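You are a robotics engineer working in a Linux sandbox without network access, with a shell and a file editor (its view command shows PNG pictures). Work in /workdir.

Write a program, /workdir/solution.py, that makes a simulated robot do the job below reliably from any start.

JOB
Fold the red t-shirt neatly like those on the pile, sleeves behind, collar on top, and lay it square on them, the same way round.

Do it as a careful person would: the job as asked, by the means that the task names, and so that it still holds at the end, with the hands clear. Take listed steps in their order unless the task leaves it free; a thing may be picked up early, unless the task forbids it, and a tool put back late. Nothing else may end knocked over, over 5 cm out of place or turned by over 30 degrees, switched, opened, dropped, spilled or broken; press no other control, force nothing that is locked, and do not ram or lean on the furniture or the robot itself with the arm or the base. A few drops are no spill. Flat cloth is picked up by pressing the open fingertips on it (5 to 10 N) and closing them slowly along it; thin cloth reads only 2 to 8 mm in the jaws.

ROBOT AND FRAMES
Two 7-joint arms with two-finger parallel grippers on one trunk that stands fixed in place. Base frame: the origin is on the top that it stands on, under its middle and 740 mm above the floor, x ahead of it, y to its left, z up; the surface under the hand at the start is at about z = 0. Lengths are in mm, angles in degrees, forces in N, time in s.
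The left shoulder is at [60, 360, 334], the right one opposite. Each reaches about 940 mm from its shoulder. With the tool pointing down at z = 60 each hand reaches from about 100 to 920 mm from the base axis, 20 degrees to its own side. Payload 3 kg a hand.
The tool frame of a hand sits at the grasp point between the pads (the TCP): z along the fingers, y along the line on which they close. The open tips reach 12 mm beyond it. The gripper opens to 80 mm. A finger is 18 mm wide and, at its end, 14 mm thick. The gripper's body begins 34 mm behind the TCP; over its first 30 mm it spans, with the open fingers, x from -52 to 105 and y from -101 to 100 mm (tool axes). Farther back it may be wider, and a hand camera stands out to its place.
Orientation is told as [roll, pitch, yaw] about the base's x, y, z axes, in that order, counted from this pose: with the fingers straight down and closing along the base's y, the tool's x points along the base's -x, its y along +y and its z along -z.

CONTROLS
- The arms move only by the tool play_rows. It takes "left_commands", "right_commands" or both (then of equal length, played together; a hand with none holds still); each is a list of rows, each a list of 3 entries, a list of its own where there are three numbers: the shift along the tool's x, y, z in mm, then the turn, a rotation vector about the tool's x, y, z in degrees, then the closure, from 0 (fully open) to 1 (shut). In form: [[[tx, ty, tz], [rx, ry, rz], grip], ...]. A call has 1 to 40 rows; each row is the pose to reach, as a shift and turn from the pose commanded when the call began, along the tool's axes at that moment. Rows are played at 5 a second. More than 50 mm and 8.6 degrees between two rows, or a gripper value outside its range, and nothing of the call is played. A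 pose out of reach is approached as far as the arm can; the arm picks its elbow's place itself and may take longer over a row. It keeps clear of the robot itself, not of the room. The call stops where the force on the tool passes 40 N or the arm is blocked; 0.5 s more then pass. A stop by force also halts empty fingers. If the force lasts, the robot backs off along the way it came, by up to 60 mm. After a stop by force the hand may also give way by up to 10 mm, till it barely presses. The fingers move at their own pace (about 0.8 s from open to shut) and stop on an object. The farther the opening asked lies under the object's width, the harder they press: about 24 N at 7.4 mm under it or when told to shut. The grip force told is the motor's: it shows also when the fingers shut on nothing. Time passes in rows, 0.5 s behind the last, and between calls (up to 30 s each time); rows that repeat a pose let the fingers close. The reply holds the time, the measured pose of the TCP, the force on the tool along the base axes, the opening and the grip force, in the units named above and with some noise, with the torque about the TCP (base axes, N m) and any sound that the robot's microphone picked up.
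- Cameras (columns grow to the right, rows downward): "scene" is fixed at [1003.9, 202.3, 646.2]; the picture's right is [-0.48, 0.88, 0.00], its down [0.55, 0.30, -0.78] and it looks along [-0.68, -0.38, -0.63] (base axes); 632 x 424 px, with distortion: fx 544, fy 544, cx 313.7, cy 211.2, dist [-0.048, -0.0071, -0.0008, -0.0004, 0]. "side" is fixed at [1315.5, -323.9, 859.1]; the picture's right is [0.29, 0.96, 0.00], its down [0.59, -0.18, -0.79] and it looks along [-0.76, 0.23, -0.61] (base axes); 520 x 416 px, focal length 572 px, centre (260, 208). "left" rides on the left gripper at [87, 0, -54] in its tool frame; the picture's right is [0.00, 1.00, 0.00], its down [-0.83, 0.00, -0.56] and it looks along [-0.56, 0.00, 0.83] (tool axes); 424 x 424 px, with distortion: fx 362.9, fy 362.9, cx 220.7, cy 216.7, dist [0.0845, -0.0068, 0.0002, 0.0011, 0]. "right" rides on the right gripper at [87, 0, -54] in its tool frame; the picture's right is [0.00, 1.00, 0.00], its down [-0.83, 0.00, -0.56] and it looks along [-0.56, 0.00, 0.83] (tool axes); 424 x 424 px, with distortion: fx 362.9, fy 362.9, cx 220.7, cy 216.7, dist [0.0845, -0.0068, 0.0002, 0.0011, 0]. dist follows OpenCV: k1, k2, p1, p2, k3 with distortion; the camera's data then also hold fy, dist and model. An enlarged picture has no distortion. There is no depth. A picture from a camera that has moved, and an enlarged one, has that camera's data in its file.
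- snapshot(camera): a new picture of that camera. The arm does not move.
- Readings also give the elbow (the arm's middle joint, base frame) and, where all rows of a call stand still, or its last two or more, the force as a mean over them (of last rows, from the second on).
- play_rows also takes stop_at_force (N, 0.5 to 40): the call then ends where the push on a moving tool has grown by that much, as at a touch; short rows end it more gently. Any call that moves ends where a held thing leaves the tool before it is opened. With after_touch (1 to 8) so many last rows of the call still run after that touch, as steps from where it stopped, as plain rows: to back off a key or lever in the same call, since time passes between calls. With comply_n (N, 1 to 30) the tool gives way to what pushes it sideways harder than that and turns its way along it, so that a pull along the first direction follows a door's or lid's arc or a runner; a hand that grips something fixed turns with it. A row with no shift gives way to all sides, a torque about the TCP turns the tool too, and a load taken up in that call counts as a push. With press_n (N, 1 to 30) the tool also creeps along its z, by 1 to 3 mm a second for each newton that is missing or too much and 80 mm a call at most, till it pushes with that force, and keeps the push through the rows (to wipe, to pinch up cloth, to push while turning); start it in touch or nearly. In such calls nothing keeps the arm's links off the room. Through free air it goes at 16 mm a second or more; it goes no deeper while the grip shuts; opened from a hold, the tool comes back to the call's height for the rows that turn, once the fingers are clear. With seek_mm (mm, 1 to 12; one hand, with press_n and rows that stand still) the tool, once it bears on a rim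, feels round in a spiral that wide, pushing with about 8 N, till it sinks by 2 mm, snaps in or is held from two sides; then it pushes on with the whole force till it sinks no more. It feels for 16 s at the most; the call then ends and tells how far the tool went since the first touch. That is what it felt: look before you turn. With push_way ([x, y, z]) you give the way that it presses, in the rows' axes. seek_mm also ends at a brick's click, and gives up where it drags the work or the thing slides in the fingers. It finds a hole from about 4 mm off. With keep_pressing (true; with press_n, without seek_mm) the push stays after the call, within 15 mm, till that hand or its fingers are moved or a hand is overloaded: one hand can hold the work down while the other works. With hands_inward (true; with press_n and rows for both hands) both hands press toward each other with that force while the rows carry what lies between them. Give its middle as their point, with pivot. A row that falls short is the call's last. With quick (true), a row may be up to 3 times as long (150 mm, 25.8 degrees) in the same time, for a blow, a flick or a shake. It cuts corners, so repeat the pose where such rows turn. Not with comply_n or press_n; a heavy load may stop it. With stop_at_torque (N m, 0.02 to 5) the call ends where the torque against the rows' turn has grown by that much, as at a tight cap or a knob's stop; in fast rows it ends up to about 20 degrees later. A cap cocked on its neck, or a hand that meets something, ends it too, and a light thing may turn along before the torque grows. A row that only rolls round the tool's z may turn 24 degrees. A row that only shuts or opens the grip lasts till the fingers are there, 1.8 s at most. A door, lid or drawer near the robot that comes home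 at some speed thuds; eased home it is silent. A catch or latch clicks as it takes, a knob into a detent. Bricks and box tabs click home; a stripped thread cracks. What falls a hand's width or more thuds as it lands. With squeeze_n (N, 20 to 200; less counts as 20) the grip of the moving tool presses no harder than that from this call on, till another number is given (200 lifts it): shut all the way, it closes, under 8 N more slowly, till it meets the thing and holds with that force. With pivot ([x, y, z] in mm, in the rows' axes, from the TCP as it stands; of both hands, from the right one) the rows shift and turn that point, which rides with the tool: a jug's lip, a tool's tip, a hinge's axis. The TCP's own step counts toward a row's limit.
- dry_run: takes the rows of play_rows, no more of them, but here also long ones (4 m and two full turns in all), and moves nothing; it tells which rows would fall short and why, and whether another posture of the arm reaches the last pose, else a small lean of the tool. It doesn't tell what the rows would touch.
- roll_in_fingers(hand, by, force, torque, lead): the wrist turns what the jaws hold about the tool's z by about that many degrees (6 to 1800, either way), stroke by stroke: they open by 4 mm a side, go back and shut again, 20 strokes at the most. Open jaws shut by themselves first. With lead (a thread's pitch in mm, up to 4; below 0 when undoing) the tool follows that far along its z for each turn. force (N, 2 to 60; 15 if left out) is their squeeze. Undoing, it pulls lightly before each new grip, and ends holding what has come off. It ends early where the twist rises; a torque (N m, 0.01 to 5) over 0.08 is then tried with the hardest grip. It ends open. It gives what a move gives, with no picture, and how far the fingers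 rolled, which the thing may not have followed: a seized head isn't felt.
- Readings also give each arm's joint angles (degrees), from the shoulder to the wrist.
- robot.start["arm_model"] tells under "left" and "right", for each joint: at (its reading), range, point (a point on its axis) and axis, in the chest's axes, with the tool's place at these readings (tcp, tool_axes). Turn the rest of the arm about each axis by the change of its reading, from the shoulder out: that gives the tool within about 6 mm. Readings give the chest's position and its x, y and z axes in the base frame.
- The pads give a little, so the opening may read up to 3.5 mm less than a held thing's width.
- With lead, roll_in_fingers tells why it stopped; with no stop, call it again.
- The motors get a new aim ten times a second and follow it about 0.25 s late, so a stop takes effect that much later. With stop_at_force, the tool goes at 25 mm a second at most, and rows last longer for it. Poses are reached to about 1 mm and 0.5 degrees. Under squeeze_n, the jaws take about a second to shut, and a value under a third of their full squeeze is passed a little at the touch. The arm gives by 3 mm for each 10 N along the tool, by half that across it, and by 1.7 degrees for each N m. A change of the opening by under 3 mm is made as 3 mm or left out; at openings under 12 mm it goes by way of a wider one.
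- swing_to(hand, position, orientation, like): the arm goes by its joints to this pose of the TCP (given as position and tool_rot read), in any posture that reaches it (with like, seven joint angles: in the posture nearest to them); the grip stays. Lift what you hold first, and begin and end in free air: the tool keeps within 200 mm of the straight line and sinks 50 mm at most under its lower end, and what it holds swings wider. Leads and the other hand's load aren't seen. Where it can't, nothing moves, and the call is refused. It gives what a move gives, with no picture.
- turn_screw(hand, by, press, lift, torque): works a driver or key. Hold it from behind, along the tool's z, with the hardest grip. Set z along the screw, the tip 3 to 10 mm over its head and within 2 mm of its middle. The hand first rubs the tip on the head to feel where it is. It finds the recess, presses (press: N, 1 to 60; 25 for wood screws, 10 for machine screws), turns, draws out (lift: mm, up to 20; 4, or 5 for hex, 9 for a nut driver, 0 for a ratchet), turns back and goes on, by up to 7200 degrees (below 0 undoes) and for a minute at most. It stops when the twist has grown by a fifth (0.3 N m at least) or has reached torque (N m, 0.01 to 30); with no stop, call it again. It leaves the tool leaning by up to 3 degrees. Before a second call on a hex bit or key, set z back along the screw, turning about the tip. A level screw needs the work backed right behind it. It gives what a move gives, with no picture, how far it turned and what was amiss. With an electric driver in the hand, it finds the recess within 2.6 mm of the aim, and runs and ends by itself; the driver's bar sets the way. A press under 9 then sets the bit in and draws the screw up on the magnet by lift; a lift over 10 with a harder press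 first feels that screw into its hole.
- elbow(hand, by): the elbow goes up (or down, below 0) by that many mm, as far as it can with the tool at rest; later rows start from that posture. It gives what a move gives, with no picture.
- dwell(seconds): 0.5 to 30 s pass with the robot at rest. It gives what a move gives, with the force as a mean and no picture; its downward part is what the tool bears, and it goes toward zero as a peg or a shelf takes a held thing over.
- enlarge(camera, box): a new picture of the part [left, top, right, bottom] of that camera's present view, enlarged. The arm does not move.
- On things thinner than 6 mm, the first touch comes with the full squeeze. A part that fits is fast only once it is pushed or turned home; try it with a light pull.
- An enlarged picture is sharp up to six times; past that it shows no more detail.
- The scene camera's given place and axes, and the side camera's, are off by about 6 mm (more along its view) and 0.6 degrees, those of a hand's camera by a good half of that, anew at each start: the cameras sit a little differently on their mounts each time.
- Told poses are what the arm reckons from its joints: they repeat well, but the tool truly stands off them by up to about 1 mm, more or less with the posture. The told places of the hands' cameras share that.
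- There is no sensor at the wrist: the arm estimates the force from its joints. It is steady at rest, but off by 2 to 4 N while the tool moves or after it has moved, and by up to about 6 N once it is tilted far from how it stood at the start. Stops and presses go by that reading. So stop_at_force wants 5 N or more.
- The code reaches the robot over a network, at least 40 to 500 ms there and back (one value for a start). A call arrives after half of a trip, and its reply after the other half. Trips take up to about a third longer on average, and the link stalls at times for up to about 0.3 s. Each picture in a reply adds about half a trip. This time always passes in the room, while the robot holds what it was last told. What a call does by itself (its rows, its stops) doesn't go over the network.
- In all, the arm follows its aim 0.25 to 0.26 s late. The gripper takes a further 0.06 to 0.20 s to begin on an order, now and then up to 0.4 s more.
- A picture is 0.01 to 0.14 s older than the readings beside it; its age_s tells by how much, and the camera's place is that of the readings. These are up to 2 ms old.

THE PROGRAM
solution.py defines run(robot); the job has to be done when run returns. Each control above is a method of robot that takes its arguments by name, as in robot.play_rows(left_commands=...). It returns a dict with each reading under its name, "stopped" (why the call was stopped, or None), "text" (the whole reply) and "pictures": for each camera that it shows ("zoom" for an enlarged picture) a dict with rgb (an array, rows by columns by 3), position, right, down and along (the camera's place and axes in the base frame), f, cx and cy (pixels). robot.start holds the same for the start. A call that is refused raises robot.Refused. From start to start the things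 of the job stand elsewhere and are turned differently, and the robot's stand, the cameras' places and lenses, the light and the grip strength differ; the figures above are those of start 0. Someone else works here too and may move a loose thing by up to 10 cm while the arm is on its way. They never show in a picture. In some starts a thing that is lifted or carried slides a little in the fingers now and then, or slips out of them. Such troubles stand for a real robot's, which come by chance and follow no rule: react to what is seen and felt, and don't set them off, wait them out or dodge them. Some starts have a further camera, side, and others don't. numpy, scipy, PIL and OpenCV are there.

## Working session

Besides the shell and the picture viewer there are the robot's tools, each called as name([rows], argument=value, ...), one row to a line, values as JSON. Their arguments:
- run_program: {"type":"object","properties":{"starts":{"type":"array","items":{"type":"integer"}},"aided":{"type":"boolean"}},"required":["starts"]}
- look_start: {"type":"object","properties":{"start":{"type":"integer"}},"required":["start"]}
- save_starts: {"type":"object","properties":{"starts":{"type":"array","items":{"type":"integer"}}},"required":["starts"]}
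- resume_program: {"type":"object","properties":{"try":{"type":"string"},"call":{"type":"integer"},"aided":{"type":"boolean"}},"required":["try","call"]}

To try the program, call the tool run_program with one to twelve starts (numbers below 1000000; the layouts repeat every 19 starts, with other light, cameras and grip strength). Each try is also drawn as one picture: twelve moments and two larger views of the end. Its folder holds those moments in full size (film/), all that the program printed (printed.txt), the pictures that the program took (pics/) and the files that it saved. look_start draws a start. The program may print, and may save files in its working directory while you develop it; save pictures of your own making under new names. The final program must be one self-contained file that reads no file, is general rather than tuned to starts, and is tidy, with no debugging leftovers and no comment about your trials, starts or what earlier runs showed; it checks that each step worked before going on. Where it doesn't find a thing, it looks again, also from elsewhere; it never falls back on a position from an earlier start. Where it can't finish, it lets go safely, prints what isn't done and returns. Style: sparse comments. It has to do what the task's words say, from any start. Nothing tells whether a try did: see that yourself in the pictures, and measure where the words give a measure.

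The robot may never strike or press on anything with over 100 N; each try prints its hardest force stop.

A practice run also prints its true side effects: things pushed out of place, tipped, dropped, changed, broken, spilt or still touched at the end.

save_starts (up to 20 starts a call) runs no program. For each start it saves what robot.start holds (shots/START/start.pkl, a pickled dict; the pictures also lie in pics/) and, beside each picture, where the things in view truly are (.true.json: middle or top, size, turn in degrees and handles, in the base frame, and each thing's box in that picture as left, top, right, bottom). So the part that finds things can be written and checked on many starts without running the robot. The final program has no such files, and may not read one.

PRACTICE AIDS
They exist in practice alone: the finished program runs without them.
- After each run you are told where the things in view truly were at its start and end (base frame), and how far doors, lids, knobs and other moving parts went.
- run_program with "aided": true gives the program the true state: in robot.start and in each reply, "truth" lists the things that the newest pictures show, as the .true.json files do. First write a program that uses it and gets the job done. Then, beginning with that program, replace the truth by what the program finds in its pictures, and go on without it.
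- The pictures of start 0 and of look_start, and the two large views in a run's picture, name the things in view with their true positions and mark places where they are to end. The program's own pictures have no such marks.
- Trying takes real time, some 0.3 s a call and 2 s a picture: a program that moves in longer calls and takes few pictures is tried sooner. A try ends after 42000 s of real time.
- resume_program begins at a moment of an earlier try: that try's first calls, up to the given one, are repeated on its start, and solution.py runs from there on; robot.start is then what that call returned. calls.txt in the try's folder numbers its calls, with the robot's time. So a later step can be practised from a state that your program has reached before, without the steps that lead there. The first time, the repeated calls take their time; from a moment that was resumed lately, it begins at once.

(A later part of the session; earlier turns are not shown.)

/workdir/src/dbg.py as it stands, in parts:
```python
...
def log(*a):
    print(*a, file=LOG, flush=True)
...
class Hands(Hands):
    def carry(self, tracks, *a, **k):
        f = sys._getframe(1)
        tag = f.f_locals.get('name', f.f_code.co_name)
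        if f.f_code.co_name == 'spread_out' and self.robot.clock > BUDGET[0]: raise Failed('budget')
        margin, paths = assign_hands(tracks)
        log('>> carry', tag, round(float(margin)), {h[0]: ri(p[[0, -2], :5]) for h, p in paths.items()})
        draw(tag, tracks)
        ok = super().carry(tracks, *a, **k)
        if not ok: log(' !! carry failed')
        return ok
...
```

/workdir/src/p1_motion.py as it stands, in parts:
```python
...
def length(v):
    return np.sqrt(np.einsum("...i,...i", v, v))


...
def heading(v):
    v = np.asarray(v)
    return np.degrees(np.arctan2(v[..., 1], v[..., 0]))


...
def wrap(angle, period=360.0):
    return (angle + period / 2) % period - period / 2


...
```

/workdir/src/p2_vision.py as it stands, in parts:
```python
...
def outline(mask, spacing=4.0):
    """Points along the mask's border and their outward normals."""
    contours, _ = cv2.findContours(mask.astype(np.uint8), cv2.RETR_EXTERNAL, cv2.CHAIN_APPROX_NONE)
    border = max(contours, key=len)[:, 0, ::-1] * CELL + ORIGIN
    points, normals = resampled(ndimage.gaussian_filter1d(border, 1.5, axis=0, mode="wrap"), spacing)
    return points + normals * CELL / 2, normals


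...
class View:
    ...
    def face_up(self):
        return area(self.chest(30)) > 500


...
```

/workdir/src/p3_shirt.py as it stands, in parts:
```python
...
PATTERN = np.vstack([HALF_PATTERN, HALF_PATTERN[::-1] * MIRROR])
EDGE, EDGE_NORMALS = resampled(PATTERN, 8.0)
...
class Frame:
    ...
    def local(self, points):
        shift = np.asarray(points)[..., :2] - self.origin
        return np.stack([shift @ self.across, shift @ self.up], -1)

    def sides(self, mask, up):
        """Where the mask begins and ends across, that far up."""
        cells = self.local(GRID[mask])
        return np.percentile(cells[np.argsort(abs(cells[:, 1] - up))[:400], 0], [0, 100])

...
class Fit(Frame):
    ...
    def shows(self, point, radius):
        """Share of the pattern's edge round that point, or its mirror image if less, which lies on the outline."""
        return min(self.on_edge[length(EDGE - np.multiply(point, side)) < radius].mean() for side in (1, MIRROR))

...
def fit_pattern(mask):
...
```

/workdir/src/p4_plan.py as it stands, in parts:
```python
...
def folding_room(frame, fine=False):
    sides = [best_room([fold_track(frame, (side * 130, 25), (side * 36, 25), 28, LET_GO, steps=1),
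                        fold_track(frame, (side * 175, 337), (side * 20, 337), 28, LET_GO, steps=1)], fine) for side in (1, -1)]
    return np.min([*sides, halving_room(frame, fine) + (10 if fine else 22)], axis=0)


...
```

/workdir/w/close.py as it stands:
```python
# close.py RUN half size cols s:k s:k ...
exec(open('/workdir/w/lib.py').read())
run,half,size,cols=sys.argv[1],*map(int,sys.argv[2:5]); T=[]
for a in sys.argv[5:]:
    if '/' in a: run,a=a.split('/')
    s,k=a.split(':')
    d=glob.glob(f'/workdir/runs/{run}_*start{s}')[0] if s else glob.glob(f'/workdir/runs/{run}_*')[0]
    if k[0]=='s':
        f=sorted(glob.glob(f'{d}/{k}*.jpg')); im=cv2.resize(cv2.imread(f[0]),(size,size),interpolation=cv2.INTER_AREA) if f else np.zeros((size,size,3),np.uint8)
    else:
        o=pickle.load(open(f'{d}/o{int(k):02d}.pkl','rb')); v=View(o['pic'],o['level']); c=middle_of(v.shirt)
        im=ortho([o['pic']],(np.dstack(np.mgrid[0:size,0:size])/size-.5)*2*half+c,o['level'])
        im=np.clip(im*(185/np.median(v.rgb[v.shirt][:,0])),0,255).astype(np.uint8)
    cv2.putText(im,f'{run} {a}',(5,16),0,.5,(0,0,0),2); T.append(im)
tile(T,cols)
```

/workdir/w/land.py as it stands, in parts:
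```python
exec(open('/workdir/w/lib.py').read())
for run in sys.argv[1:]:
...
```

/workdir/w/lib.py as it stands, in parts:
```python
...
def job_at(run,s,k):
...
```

View /workdir/w/a.jpg

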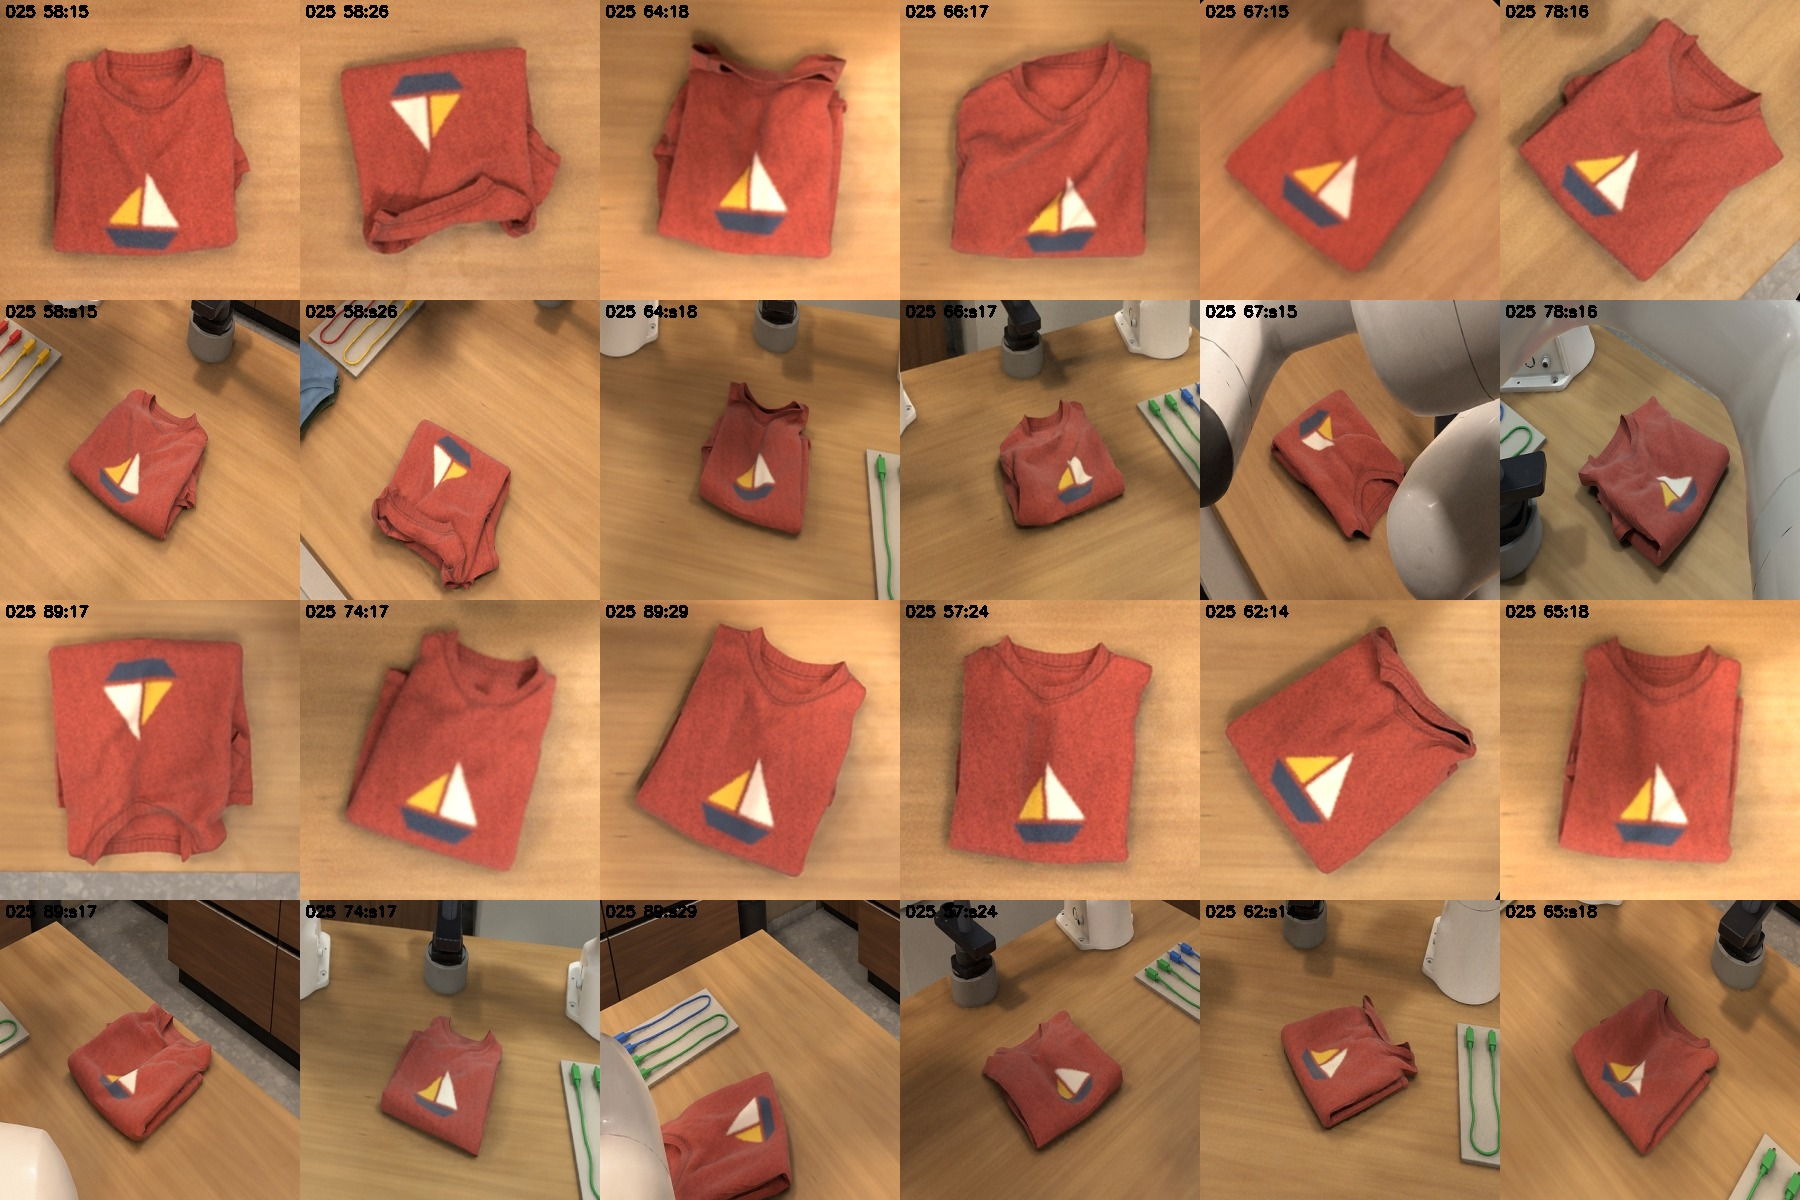

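```bash
cd /workdir && cat > w/halves.py <<'EOF'
import sys,glob,re,ast
out=[]
for run in sys.argv[1:]:
  for d in sorted(glob.glob(f'/workdir/runs/{run}_*')):
    s=d.split('start')[-1]; cur=None
    for l in open(d+'/log.txt'):
        if l.startswith('== look'): k=l.split()[2]
        if l.startswith('   strip'): strip=l.split('[')[2].split(']')[0]
        if l.startswith('>> carry halve'): p=ast.literal_eval(l[l.index('{'):]); cur={'far':p['l'][0][0]>p['l'][1][0],'r':0,'w':None}
        elif cur:
            if 'out of reach' in l and '!![' in l: cur['r']+=1
            if ' pinch n6' in l: cur['w']=re.findall(r' w([\d.]+)',l)
            if l.startswith('   measured'):
                size=ast.literal_eval('['+l.split('[')[2].split(']')[0]+']')
                if size[1]<300 and cur['r']<4: out.append(f'{run}/{s}:{k}'); print(out[-1],'far' if cur['far'] else 'near',cur['r'],*cur['w'],'|',strip,size,l.split(']')[2].split()[:3],file=sys.stderr)
                cur=None
print(*out)
EOF
python3 w/close.py 016 150 260 7 $(python3 w/halves.py 016 017); grep -n -A14 'def half_tracks' old/016/p7_job.py
```

```text
58:    def half_tracks(self, strip, gap):
59-        """Tracks that fold the collar end over the hem, the shoulders held a little apart."""
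60-        mask, top = strip.mask, strip.size[1]
61-        crease = top - self.size[1] - 6
62-        high, low = strip.sides(mask, top - 50), strip.sides(mask, 40)
63-        tracks = []
64-        for side in (-1, 1):
65-            x = high.mean() + side * max(68, np.ptp(high) / 2 - 17)
66-            grip = strip.ends(mask, x)[1] - gap - 3
67-            tracks.append(fold_track(strip, (x, grip), (x + 3 * side + low.mean() - high.mean(), 2 * crease - grip - 2), gap, 33))
68-        return tracks
69-
70-    def checked(self, view, packet):
71-        """The packet, if it is as large as those on the pile, square, and shows the collar and the chest in the middle."""
72-        chest = view.chest()016/20:14 near 0 2.1 4.1 | 180, 432 [189, 217] ['0.921', 'bulge', '3']
016/24:15 far 0 3.8 4.0 | 165, 438 [166, 227] ['0.917', 'bulge', '1']
016/24:29 far 3 4.4 2.9 | 177, 437 [176, 213] ['0.877', 'bulge', '2']
016/26:18 far 0 3.4 2.2 | 174, 447 [175, 229] ['0.899', 'bulge', '3']
016/27:12 near 0 2.3 2.5 | 178, 426 [182, 214] ['0.882', 'bulge', '6']
016/28:22 far 0 2.9 2.1 | 181, 421 [180, 219] ['0.889', 'bulge', '8']
016/29:17 near 0 2.4 3.1 | 208, 440 [213, 229] ['0.873', 'bulge', '14']
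016/32:15 near 0 2.3 3.8 | 177, 438 [186, 226] ['0.902', 'bulge', '2']
016/36:20 far 0 2.6 2.6 | 175, 430 [185, 230] ['0.908', 'bulge', '3']
016/40:20 near 0 2.4 2.4 | 187, 438 [188, 228] ['0.897', 'bulge', '3']
017/30:24 near 2 2.5 2.9 | 188, 429 [217, 243] ['0.783', 'bulge', '11']
017/31:16 far 0 2.7 2.0 | 190, 419 [190, 227] ['0.92', 'bulge', '3']
017/33:14 far 0 4.8 | 204, 445 [210, 232] ['0.889', 'bulge', '4']
017/33:23 far 0 2.4 2.4 | 198, 439 [207, 231] ['0.918', 'bulge', '2']
017/34:14 near 0 2.4 2.7 | 177, 430 [184, 217] ['0.883', 'bulge', '5']
017/35:18 far 0 2.3 2.8 | 188, 441 [192, 226] ['0.919', 'bulge', '2']
017/38:14 near 0 2.3 2.5 | 182, 432 [225, 206] ['0.815', 'bulge', '22']
017/38:25 far 0 2.9 2.3 | 185, 436 [187, 218] ['0.9', 'bulge', '3']
017/41:23 far 3 2.2 2.8 | 199, 427 [201, 238] ['0.901', 'bulge', '5']
017/42:15 near 0 2.7 2.3 | 194, 437 [190, 222] ['0.918', 'bulge', '2']
017/44:16 far 0 3.1 3.6 | 189, 436 [205, 206] ['0.871', 'bulge', '18']
```

View /workdir/w/a.jpg

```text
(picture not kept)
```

```bash
cd /workdir; cat > w/trouble.py <<'EOF'
import sys,re
run=sys.argv[1]
for s in sys.argv[2:]:
    head=None; n=0
    for l in open(f'/workdir/runs/{run}_start{s}/log.txt'):
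        if l.startswith('== look'): k=l.split()[2]; head=f'{s}:{k} look'; n=0
        elif l.startswith('>>'): head=f'{s}:{k} '+l.strip()[3:].replace(', ',',')
        elif '!![' in l and 'passed its limit' not in l:
            if head: print(head); head=None
            n+=1
            if n<=2:
                l=re.sub(r' R\d+ t[\d.]+| w[\d.]+ F-?\d+','',l.strip()); print('    ',l.replace('the arm would meet the','meets').replace('out of reach','oor')[:230])
EOF
python3 w/trouble.py 025 58 66 67 75 78 86
```

```text
58:14 carry halve 16 {'l': [[630,101,14,-87,-4],[240,87,33,-90,6]],'r': [[638,-41,14,93,-4],[246,-62,33,93,-4]]}
     #107 travel n14 l[219, 68] z138.9 r[269, -91] z128.2 !!['left hand oor, approached as far as the arm can: row 2 (row 2: meets other arm; short by 7.0 mm and 1.0 degrees)']
     #108 travel n23 l[223, 63] z147.2 r[290, -105] z137.4 !!['left hand oor, approached as far as the arm can: row 2 (row 2: meets other arm; short by 15.0 mm and 1.0 degrees)']
58:23 carry halve 3 {'r': [[252,-66,14,109,-14],[641,-22,33,97,-4]],'l': [[236,101,14,-83,5],[616,150,33,-83,-4]]}
     #195 pinch n6 l[236, 101] z67.2 r[251, -66] z56.5 !!['left hand oor, approached as far as the arm can: row 2 (row 2: meets other arm; short by 11.0 mm and 0.0 degrees)']
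58:24 carry halve 4 {'r': [[256,-65,14,109,-14],[635,-22,33,97,-4]],'l': [[240,101,14,-83,8],[610,149,33,-83,-4]]}
     #205 pinch n6 l[240, 101] z76.4 r[256, -65] z85.6 !!['right hand oor, approached as far as the arm can: row 1 (row 1: joint 1 at its end (1 is at the shoulder); short by 9.0 mm and 0.0 degrees)']
66:12 carry hem 19 {'l': [[266,132,14,17,13],[267,102,21,-90,4]],'r': [[532,182,14,191,-4],[267,-174,21,90,21]]}
     #109 travel n39 l[312, 161] z119.6 r[582, 66] z123.1 !!['right hand oor, approached as far as the arm can: row 35 (row 35: joint 1 at its end (1 is at the shoulder); short by 4.0 mm and 1.0 degrees)']
     #111 travel n8 l[307, 160] z121.3 r[582, 66] z123.3 !!['right hand oor, approached as far as the arm can: row 1 (row 1: joint 1 at its end (1 is at the shoulder); short by 10.0 mm and 2.0 degrees)']
67:18 carry ends 11 {'r': [[328,-230,14,-80,-14],[613,-125,21,-45,0]],'l': [[300,186,14,-86,15],[319,169,21,-45,6]]}
     #146 carry n21 l[67, -79] z371.2 r[356, -382] z373.4 !!['left hand oor, approached as far as the arm can: row 7 (row 7: meets other arm; short by 8.0 mm and 3.0 degrees)']
67:19 carry corners -1 {'r': [[306,-176,14,87,12],[324,-395,21,144,-14]],'l': [[326,168,14,-93,6],[81,-152,21,-54,12]]}
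     #164 let_go n10 l[73, -166] z35.1 r[308, -402] z43.9 !!['left hand oor, approached as far as the arm can: row 7 (row 7: meets other arm; short by 10.0 mm and 0.0 degrees)']
     #165 rise n3 l[74, -165] z68.1 r[309, -402] z90.2 !!['left hand oor, approached as far as the arm can: row 2 (row 2: meets other arm; short by 20.0 mm and 0.0 degrees)']
75:11 carry corners 2 {'r': [[262,-132,14,130,12],[120,44,21,49,22]],'l': [[106,74,14,-41,22],[325,201,21,-146,-14]]}
     #88 travel n36 l[333, 231] z112.4 r[166, 43] z109.6 !!['right hand oor, approached as far as the arm can: row 2 (row 2: meets other arm; short by 12.0 mm and 0.0 degrees)']
     #90 travel n32 l[334, 230] z112.2 r[167, 43] z109.7 !!['right hand oor, approached as far as the arm can: row 1 (row 1: meets other arm; short by 10.0 mm and 0.0 degrees)']
75:12 carry shoulders 1 {'r': [[368,-182,14,167,-11],[406,-239,21,67,2]],'l': [[188,-134,14,-15,-7],[478,-67,21,-113,-4]]}
     #105 carry n25 l[181, -121] z227.9 r[348, -181] z235.0 !!['left hand oor, approached as far as the arm can: row 6 (row 6: meets other arm; short by 10.0 mm and 2.0 degrees)']
75:13 carry corners -5 {'r': [[296,-278,14,-22,22],[315,-359,21,-42,22]],'l': [[76,-144,14,-43,16],[133,-177,21,-57,-5]]}
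     #112 travel n33 l[90, -141] z104.4 r[297, -282] z103.1 !!['left hand oor, approached as far as the arm can: row 32 (row 32: meets other arm; short by 4.0 mm and 0.0 degrees)']
     #113 travel n3 l[89, -140] z104.5 r[298, -279] z101.5 !!['left hand oor, approached as far as the arm can: row 1 (row 1: meets other arm; short by 5.0 mm and 0.0 degrees)']
75:14 carry corners -21 {'r': [[300,-274,14,-27,22],[490,-220,21,22,12]],'l': [[82,-142,14,-43,15],[255,-318,21,34,12]]}
     #127 carry n23 l[83, -139] z202.3 r[300, -273] z219.8 !!['left hand oor, approached as far as the arm can: row 5 (row 5: meets other arm; short by 17.0 mm and 0.0 degrees)']
     #129 carry n21 l[75, -94] z297.7 r[311, -176] z306.1 !!['left hand oor, approached as far as the arm can: row 7 (row 7: meets other arm; short by 10.0 mm and 3.0 degrees)']
78:7 carry hang 19 {'l': [[282,-234,14,37,0],[290,194,21,15,20]]}
     #41 carry n13 l[322, -257] z382.8 !!['left hand oor, approached as far as the arm can: row 9 (row 9: meets other arm; short by 20.0 mm and 2.0 degrees)']
     #42 carry n9 l[322, -256] z382.4 !!['left hand oor, approached as far as the arm can: row 1 (row 1: meets other arm; short by 10.0 mm and 1.0 degrees)']
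78:10 carry corners -3 {'l': [[118,-62,14,-191,-14],[86,-157,21,-235,-12]],'r': [[448,-58,14,1,0],[319,-390,21,-45,22]]}
     #82 let_go n10 l[76, -167] z22.6 r[307, -401] z30.2 !!["left hand oor, approached as far as the arm can: row 6 (row 6: meets robot's body; short by 5.0 mm and 0.0 degrees)"]
86:7 carry shoulders -4 {'r': [[310,-188,14,-73,-14],[558,-90,21,43,9]],'l': [[270,80,14,-250,-2],[366,-282,21,-141,22]]}
     #42 carry n21 l[76, 53] z379.4 r[338, 51] z377.4 !!['right hand oor, approached as far as the arm can: row 18 (row 18: meets other arm; short by 8.0 mm and 2.0 degrees)']
     #44 carry n4 l[69, 47] z386.1 r[331, 82] z384.4 !!['stopped in row 4 (left hand): the arm was blocked (arm near the other arm); the commanded pose is now the measured one']
86:9 carry shoulders -6 {'r': [[340,-256,14,-64,14],[559,-89,21,43,9]],'l': [[218,-10,14,-244,0],[365,-283,21,-141,22]]}
     #79 carry n21 l[142, 9] z311.4 r[360, -141] z319.2 !!['left hand oor, approached as far as the arm can: row 10 (row 10: meets other arm; short by 11.0 mm and 3.0 degrees)']
     #83 carry n4 l[61, 11] z347.8 r[322, 94] z313.7 !!['left hand oor, approached as far as the arm can: row 1 (row 1: meets other arm; short by 36.0 mm and 0.0 degrees)']
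86:18 carry left side 16 {'r': [[352,-250,14,-51,12],[558,-129,21,-45,0]],'l': [[140,12,14,-48,5],[319,109,21,-45,1]]}
     #170 pinch n6 l[140, 12] z42.4 r[352, -250] z32.7 !!["left hand oor, approached as far as the arm can: row 4 (row 4: meets robot's body; short by 9.0 mm and 0.0 degrees)"]
```

```bash
cd /workdir && cat w/sheet2.py; python3 - <<'EOF'
import cv2,glob,numpy as np
T=[]
for s in (75,86,78,67):
    for f in sorted(glob.glob(f'/workdir/runs/025_start{s}/v*.jpg')):
        t=f.split('/')[-1][1:-4]
        if any(x in t for x in ('survey','pile','shirt','halve')) or t[:2] in('05','06'): continue
        im=cv2.resize(cv2.imread(f),(220,220),interpolation=cv2.INTER_AREA); cv2.putText(im,f'{s}:{t}',(3,14),0,.5,(255,255,255),1); T.append(im)
while len(T)%8: T.append(T[0]*0)
cv2.imwrite('/workdir/w/a.jpg',np.vstack([np.hstack(T[i:i+8]) for i in range(0,len(T),8)]))
EOF
```

```text
import sys,glob,cv2,numpy as np,re
# one row per start: RUN size [starts comma] [skip tag]
run=sys.argv[1]; size=int(sys.argv[2]); starts=sys.argv[3].split(',') if len(sys.argv)>3 and sys.argv[3]!='all' else None
rows=[]
for d in sorted(glob.glob(f'/workdir/runs/{run}*'),key=lambda d:[int(x) for x in re.findall(r'\d+',d)]):
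    s=d.split('start')[-1]
    if starts and s not in starts: continue
    tiles=[]
    for f in sorted(glob.glob(d+'/v*.jpg')):
        if 'survey' in f or 'v04_pile' in f: continue
        im=cv2.resize(cv2.imread(f),(size,size),interpolation=cv2.INTER_AREA)
        cv2.putText(im,s+' '+f.split('/')[-1][1:-4],(3,14),0,0.45,(0,0,0),3)
        cv2.putText(im,s+' '+f.split('/')[-1][1:-4],(3,14),0,0.45,(255,255,255),1)
        tiles.append(im)
    if tiles: rows.append(tiles)
cols=int(sys.argv[4]) if len(sys.argv)>4 else max(map(len,rows))
out=[]
for t in rows:
    while len(t)%cols: t.append(t[0]*0)
    out+=[np.hstack(t[i:i+cols]) for i in range(0,len(t),cols)]
cv2.imwrite('/workdir/w/a.jpg',np.vstack(out),[1,92])
```

View /workdir/w/a.jpg

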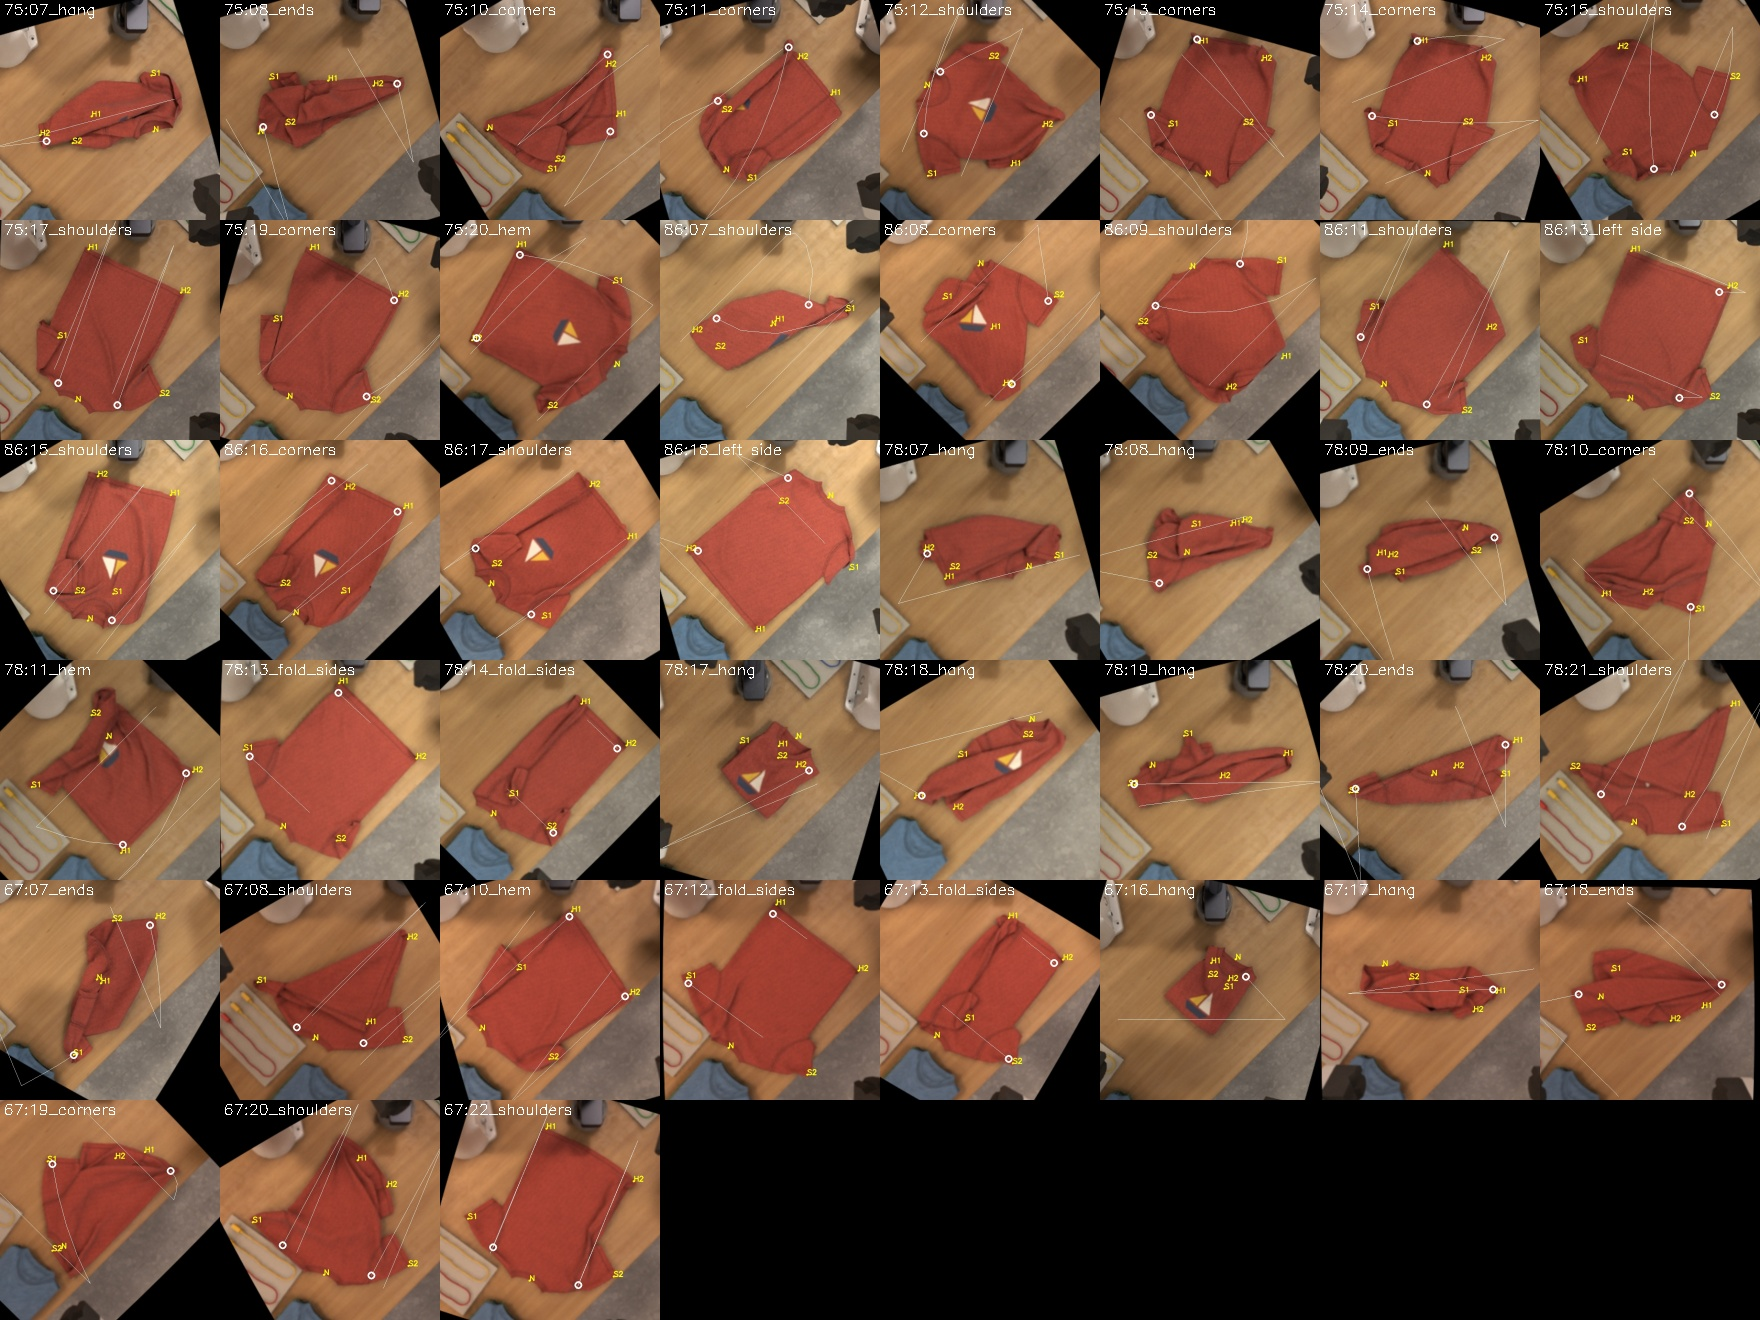

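```bash
cd /workdir && cat > w/lays.py <<'EOF'
exec(open('/workdir/w/lib.py').read())
import ast
R=[]
for run in sys.argv[1:]:
  for d in sorted(glob.glob(f'/workdir/runs/{run}_*')):
    s=d.split('start')[-1]; cur=None
    for l in open(d+'/log.txt'):
        if l.startswith('== look'): k=int(l.split()[2])
        if 'carry failed' in l: cur=None
        if l.startswith('>> carry'):
            if cur:
                j,v,o=job_at(run,s,k); f=fit_pattern(v.shirt)[0]; m=v.shirt
                ends=f.local([cur[1][h][1][:2] for h in 'lr'])
                border = f.local(outline(m)[0]); beyond = np.array([-cv2.pointPolygonTest(PATTERN.astype(np.float32), p, True) for p in border.tolist()]); body = abs(EDGE[:, 0]) < 135
                why=[n for n,ok in (('side',f.shows([158,125],95)>.8),('shoulder',f.shows([95,415],50)>.6),('hemcov',f.cover[body].min()>-34),('topcov',f.cover[body&(EDGE[:,1]>200)].min()>-20),('beyond',beyond[abs(border[:,1]-300)>100].max()<16),('width',min(np.ptp(f.sides(m,u)) for u in(50,120,190))>298),('cuff',abs(f.sides(m,340)).min()>178),('UP',not v.face_up())) if not ok]
                R.append((cur[0],f'{run}/{s}:{k}',round(f.score,2),*ends.mean(0).round().astype(int).tolist(),'turn',round(wrap(heading(ends[1]-ends[0]),180)),'span',round(length(ends[1]-ends[0])),'room',round(folding_room(f[None],True)[0]),*why,'->',l.split()[2][:4]))
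            cur=(l.split()[2],ast.literal_eval(l[l.index('{'):])) if l.split()[2] in('hem','shoulders') else None
for r in sorted(R): print(r[0][:3],*r[1:])
EOF
python3 w/lays.py 017 025 | tee w/lays.txt
```

```text
hem 017/30:10 0.55 3 28 turn 1 span 276 room -73 -> fold
hem 017/31:12 0.52 3 27 turn 3 span 277 room -16 -> fold
hem 017/33:10 0.67 5 34 turn -1 span 282 room 24 -> fold
hem 017/33:19 0.71 -2 30 turn -1 span 275 room 26 -> fold
hem 017/34:10 0.58 5 20 turn 0 span 283 room -122 -> fold
hem 017/35:15 0.62 -4 28 turn 0 span 286 room 18 -> fold
hem 017/38:11 0.4 -1 31 turn -3 span 273 room -136 -> fold
hem 017/38:22 0.53 1 33 turn 2 span 274 room 23 -> fold
hem 017/41:17 0.37 11 38 turn 0 span 266 room 22 side hemcov width -> shou
hem 017/42:11 0.49 2 22 turn 0 span 279 room -77 shoulder -> hem
hem 017/42:12 0.46 2 34 turn 3 span 277 room -67 -> fold
hem 017/44:13 0.5 -6 27 turn 3 span 276 room 18 -> fold
hem 017/44:9 0.57 -3 25 turn 0 span 276 room -76 UP -> shou
hem 017/48:12 0.48 6 34 turn -1 span 276 room -97 -> fold
hem 017/56:13 0.29 -28 21 turn 2 span 262 room -7 side shoulder hemcov topcov beyond width cuff -> shou
hem 017/56:19 0.66 3 23 turn -2 span 283 room -93 -> fold
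hem 017/59:13 0.66 -2 17 turn 0 span 276 room -99 -> fold
hem 025/57:19 0.59 5 26 turn 1 span 277 room 26 -> fold
hem 025/58:12 0.41 9 59 turn 1 span 280 room 24 -> fold
hem 025/58:21 0.5 3 28 turn 1 span 276 room 13 -> fold
hem 025/62:11 0.71 5 40 turn 2 span 282 room 19 -> fold
hem 025/64:11 0.5 5 16 turn 2 span 275 room 20 shoulder -> shou
hem 025/64:15 0.5 3 33 turn 0 span 278 room 21 -> fold
hem 025/65:15 0.53 1 23 turn 0 span 276 room 23 -> fold
hem 025/66:14 0.45 -5 40 turn -1 span 276 room 25 -> fold
hem 025/67:12 0.58 -8 20 turn -1 span 283 room 15 -> fold
hem 025/74:14 0.56 2 27 turn 0 span 278 room 24 -> fold
hem 025/78:13 0.62 2 35 turn -2 span 279 room 5 -> fold
hem 025/89:12 0.61 3 23 turn 1 span 276 room 14 -> fold
sho 017/30:21 0.49 2 378 turn -3 span 275 room -130 -> fold
sho 017/30:9 0.54 7 366 turn 1 span 275 room -120 shoulder topcov -> hem
sho 017/31:10 0.33 -25 369 turn 2 span 224 room 20 side shoulder hemcov topcov width cuff -> shou
sho 017/31:11 0.39 -30 365 turn 9 span 190 room -2 shoulder topcov cuff -> hem
sho 017/33:17 0.4 -32 390 turn 7 span 202 room 14 side shoulder hemcov topcov width cuff UP -> hem
sho 017/34:8 0.46 3 364 turn 0 span 270 room 14 shoulder hemcov topcov cuff -> hem
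sho 017/35:13 0.48 -2 358 turn 1 span 275 room -22 shoulder hemcov topcov cuff -> hem
sho 017/38:10 0.43 8 374 turn 0 span 268 room -122 side hemcov width cuff -> hem
sho 017/38:20 0.38 12 357 turn 1 span 275 room 13 shoulder hemcov topcov -> hem
sho 017/41:14 0.3 8 361 turn -2 span 246 room 8 side shoulder hemcov topcov cuff -> corn
sho 017/41:19 0.59 -1 373 turn 0 span 272 room 12 -> fold
sho 017/42:10 0.48 -6 367 turn 4 span 232 room -65 shoulder topcov cuff -> hem
sho 017/42:9 0.26 -106 368 turn 18 span 240 room -91 side hemcov topcov width cuff -> shou
sho 017/44:11 0.46 -1 368 turn -1 span 275 room 20 shoulder topcov cuff -> hem
sho 017/48:10 0.41 -4 357 turn 1 span 273 room -81 shoulder hemcov topcov -> hem
sho 017/56:10 0.3 134 339 turn -24 span 192 room -117 side shoulder hemcov topcov width cuff -> corn
sho 017/56:15 0.3 -9 48 turn -13 span 192 room -37 side shoulder hemcov topcov beyond width cuff -> corn
sho 017/56:18 0.48 5 370 turn 1 span 270 room -79 shoulder cuff -> hem
sho 017/59:12 0.54 20 366 turn -1 span 274 room -74 shoulder topcov -> hem
sho 017/59:9 0.28 18 14 turn 4 span 234 room -30 side shoulder hemcov topcov width cuff -> corn
sho 025/57:10 0.27 44 394 turn -10 span 189 room 10 side shoulder hemcov topcov width cuff -> shou
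sho 025/57:12 0.28 7 46 turn 14 span 195 room -29 side shoulder hemcov topcov beyond width cuff -> corn
sho 025/57:15 0.28 45 407 turn -11 span 188 room 24 side shoulder hemcov width cuff -> shou
sho 025/57:17 0.36 10 361 turn -4 span 226 room 24 side shoulder hemcov topcov cuff -> hem
sho 025/57:8 0.31 148 211 turn -83 span 244 room -162 side shoulder hemcov topcov beyond cuff -> shou
sho 025/58:18 0.23 -9 12 turn 1 span 234 room 26 side shoulder hemcov topcov beyond cuff -> corn
sho 025/58:20 0.48 4 353 turn -1 span 276 room 14 shoulder hemcov topcov cuff -> hem
sho 025/64:13 0.59 7 369 turn -1 span 275 room 24 shoulder -> hem
sho 025/64:23 0.26 127 344 turn -19 span 184 room 28 side shoulder hemcov topcov width cuff -> corn
sho 025/64:26 0.52 -5 383 turn 1 span 272 room 24 -> fold
sho 025/64:9 0.4 -17 378 turn 3 span 261 room 15 side shoulder -> hem
sho 025/65:11 0.34 -37 387 turn 5 span 213 room 18 side hemcov width cuff -> shou
sho 025/65:13 0.47 15 366 turn 1 span 267 room 18 shoulder hemcov topcov -> hem
sho 025/66:10 0.3 47 397 turn -4 span 224 room 14 side hemcov width cuff -> shou
sho 025/66:11 0.32 -120 367 turn 19 span 189 room 14 side shoulder hemcov topcov width cuff -> corn
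sho 025/66:9 0.34 -47 401 turn 9 span 192 room 9 side shoulder hemcov topcov width cuff -> shou
sho 025/67:10 0.4 -37 392 turn 12 span 199 room -48 shoulder hemcov topcov cuff -> hem
sho 025/67:22 0.51 3 378 turn 3 span 273 room -25 side width -> shou
sho 025/74:12 0.55 -8 368 turn 2 span 274 room 21 shoulder hemcov topcov -> hem
sho 025/74:9 0.28 52 66 turn 22 span 191 room -142 side shoulder hemcov topcov beyond width cuff -> corn
sho 025/75:13 0.23 34 375 turn -14 span 186 room -52 side shoulder hemcov topcov width cuff -> corn
sho 025/75:17 0.49 -17 371 turn 3 span 237 room 1 shoulder topcov cuff -> shou
sho 025/75:19 0.38 -24 381 turn 6 span 183 room -28 side shoulder hemcov topcov width cuff -> corn
sho 025/86:13 0.48 11 352 turn -2 span 274 room 0 shoulder topcov -> left
sho 025/86:16 0.31 -220 197 turn 78 span 190 room -136 side shoulder hemcov topcov beyond cuff UP -> corn
sho 025/86:18 0.56 10 373 turn -3 span 251 room -92 cuff -> left
sho 025/89:11 0.49 0 368 turn 3 span 272 room 7 shoulder hemcov topcov -> hem
sho 025/89:25 0.66 2 377 turn 3 span 273 room 16 -> fold
```

```bash
cd /workdir; cat > w/seq.py <<'EOF'
import cv2,glob,sys,numpy as np
T=[]; run=sys.argv[1]
for a in sys.argv[2:]:
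    if '/' in a: run,a=a.split('/')
    s,*r=a.split(':'); lo,hi=map(int,r[0].split('-')) if r else (7,99)
    for f in sorted(glob.glob(f'/workdir/runs/{run}_start{s}/v*.jpg')):
        t=f.split('/')[-1][1:-4]
        if any(x in t for x in ('survey','pile','shirt')) or not lo<=int(t.split('_')[0])<=hi: continue
        im=cv2.resize(cv2.imread(f),(220,220),interpolation=cv2.INTER_AREA); cv2.putText(im,f'{s}:{t}',(3,14),0,.5,(255,255,255),1); T.append(im)
while len(T)%8: T.append(T[0]*0)
cv2.imwrite('/workdir/w/a.jpg',np.vstack([np.hstack(T[i:i+8]) for i in range(0,len(T),8)]))
EOF
python3 w/seq.py 025 57:7-17 66:8-12 65:9-13 74:7-12 64:21-24 58:17-20 58:8-10 017/31:8-11
```

```text
(no output)
```

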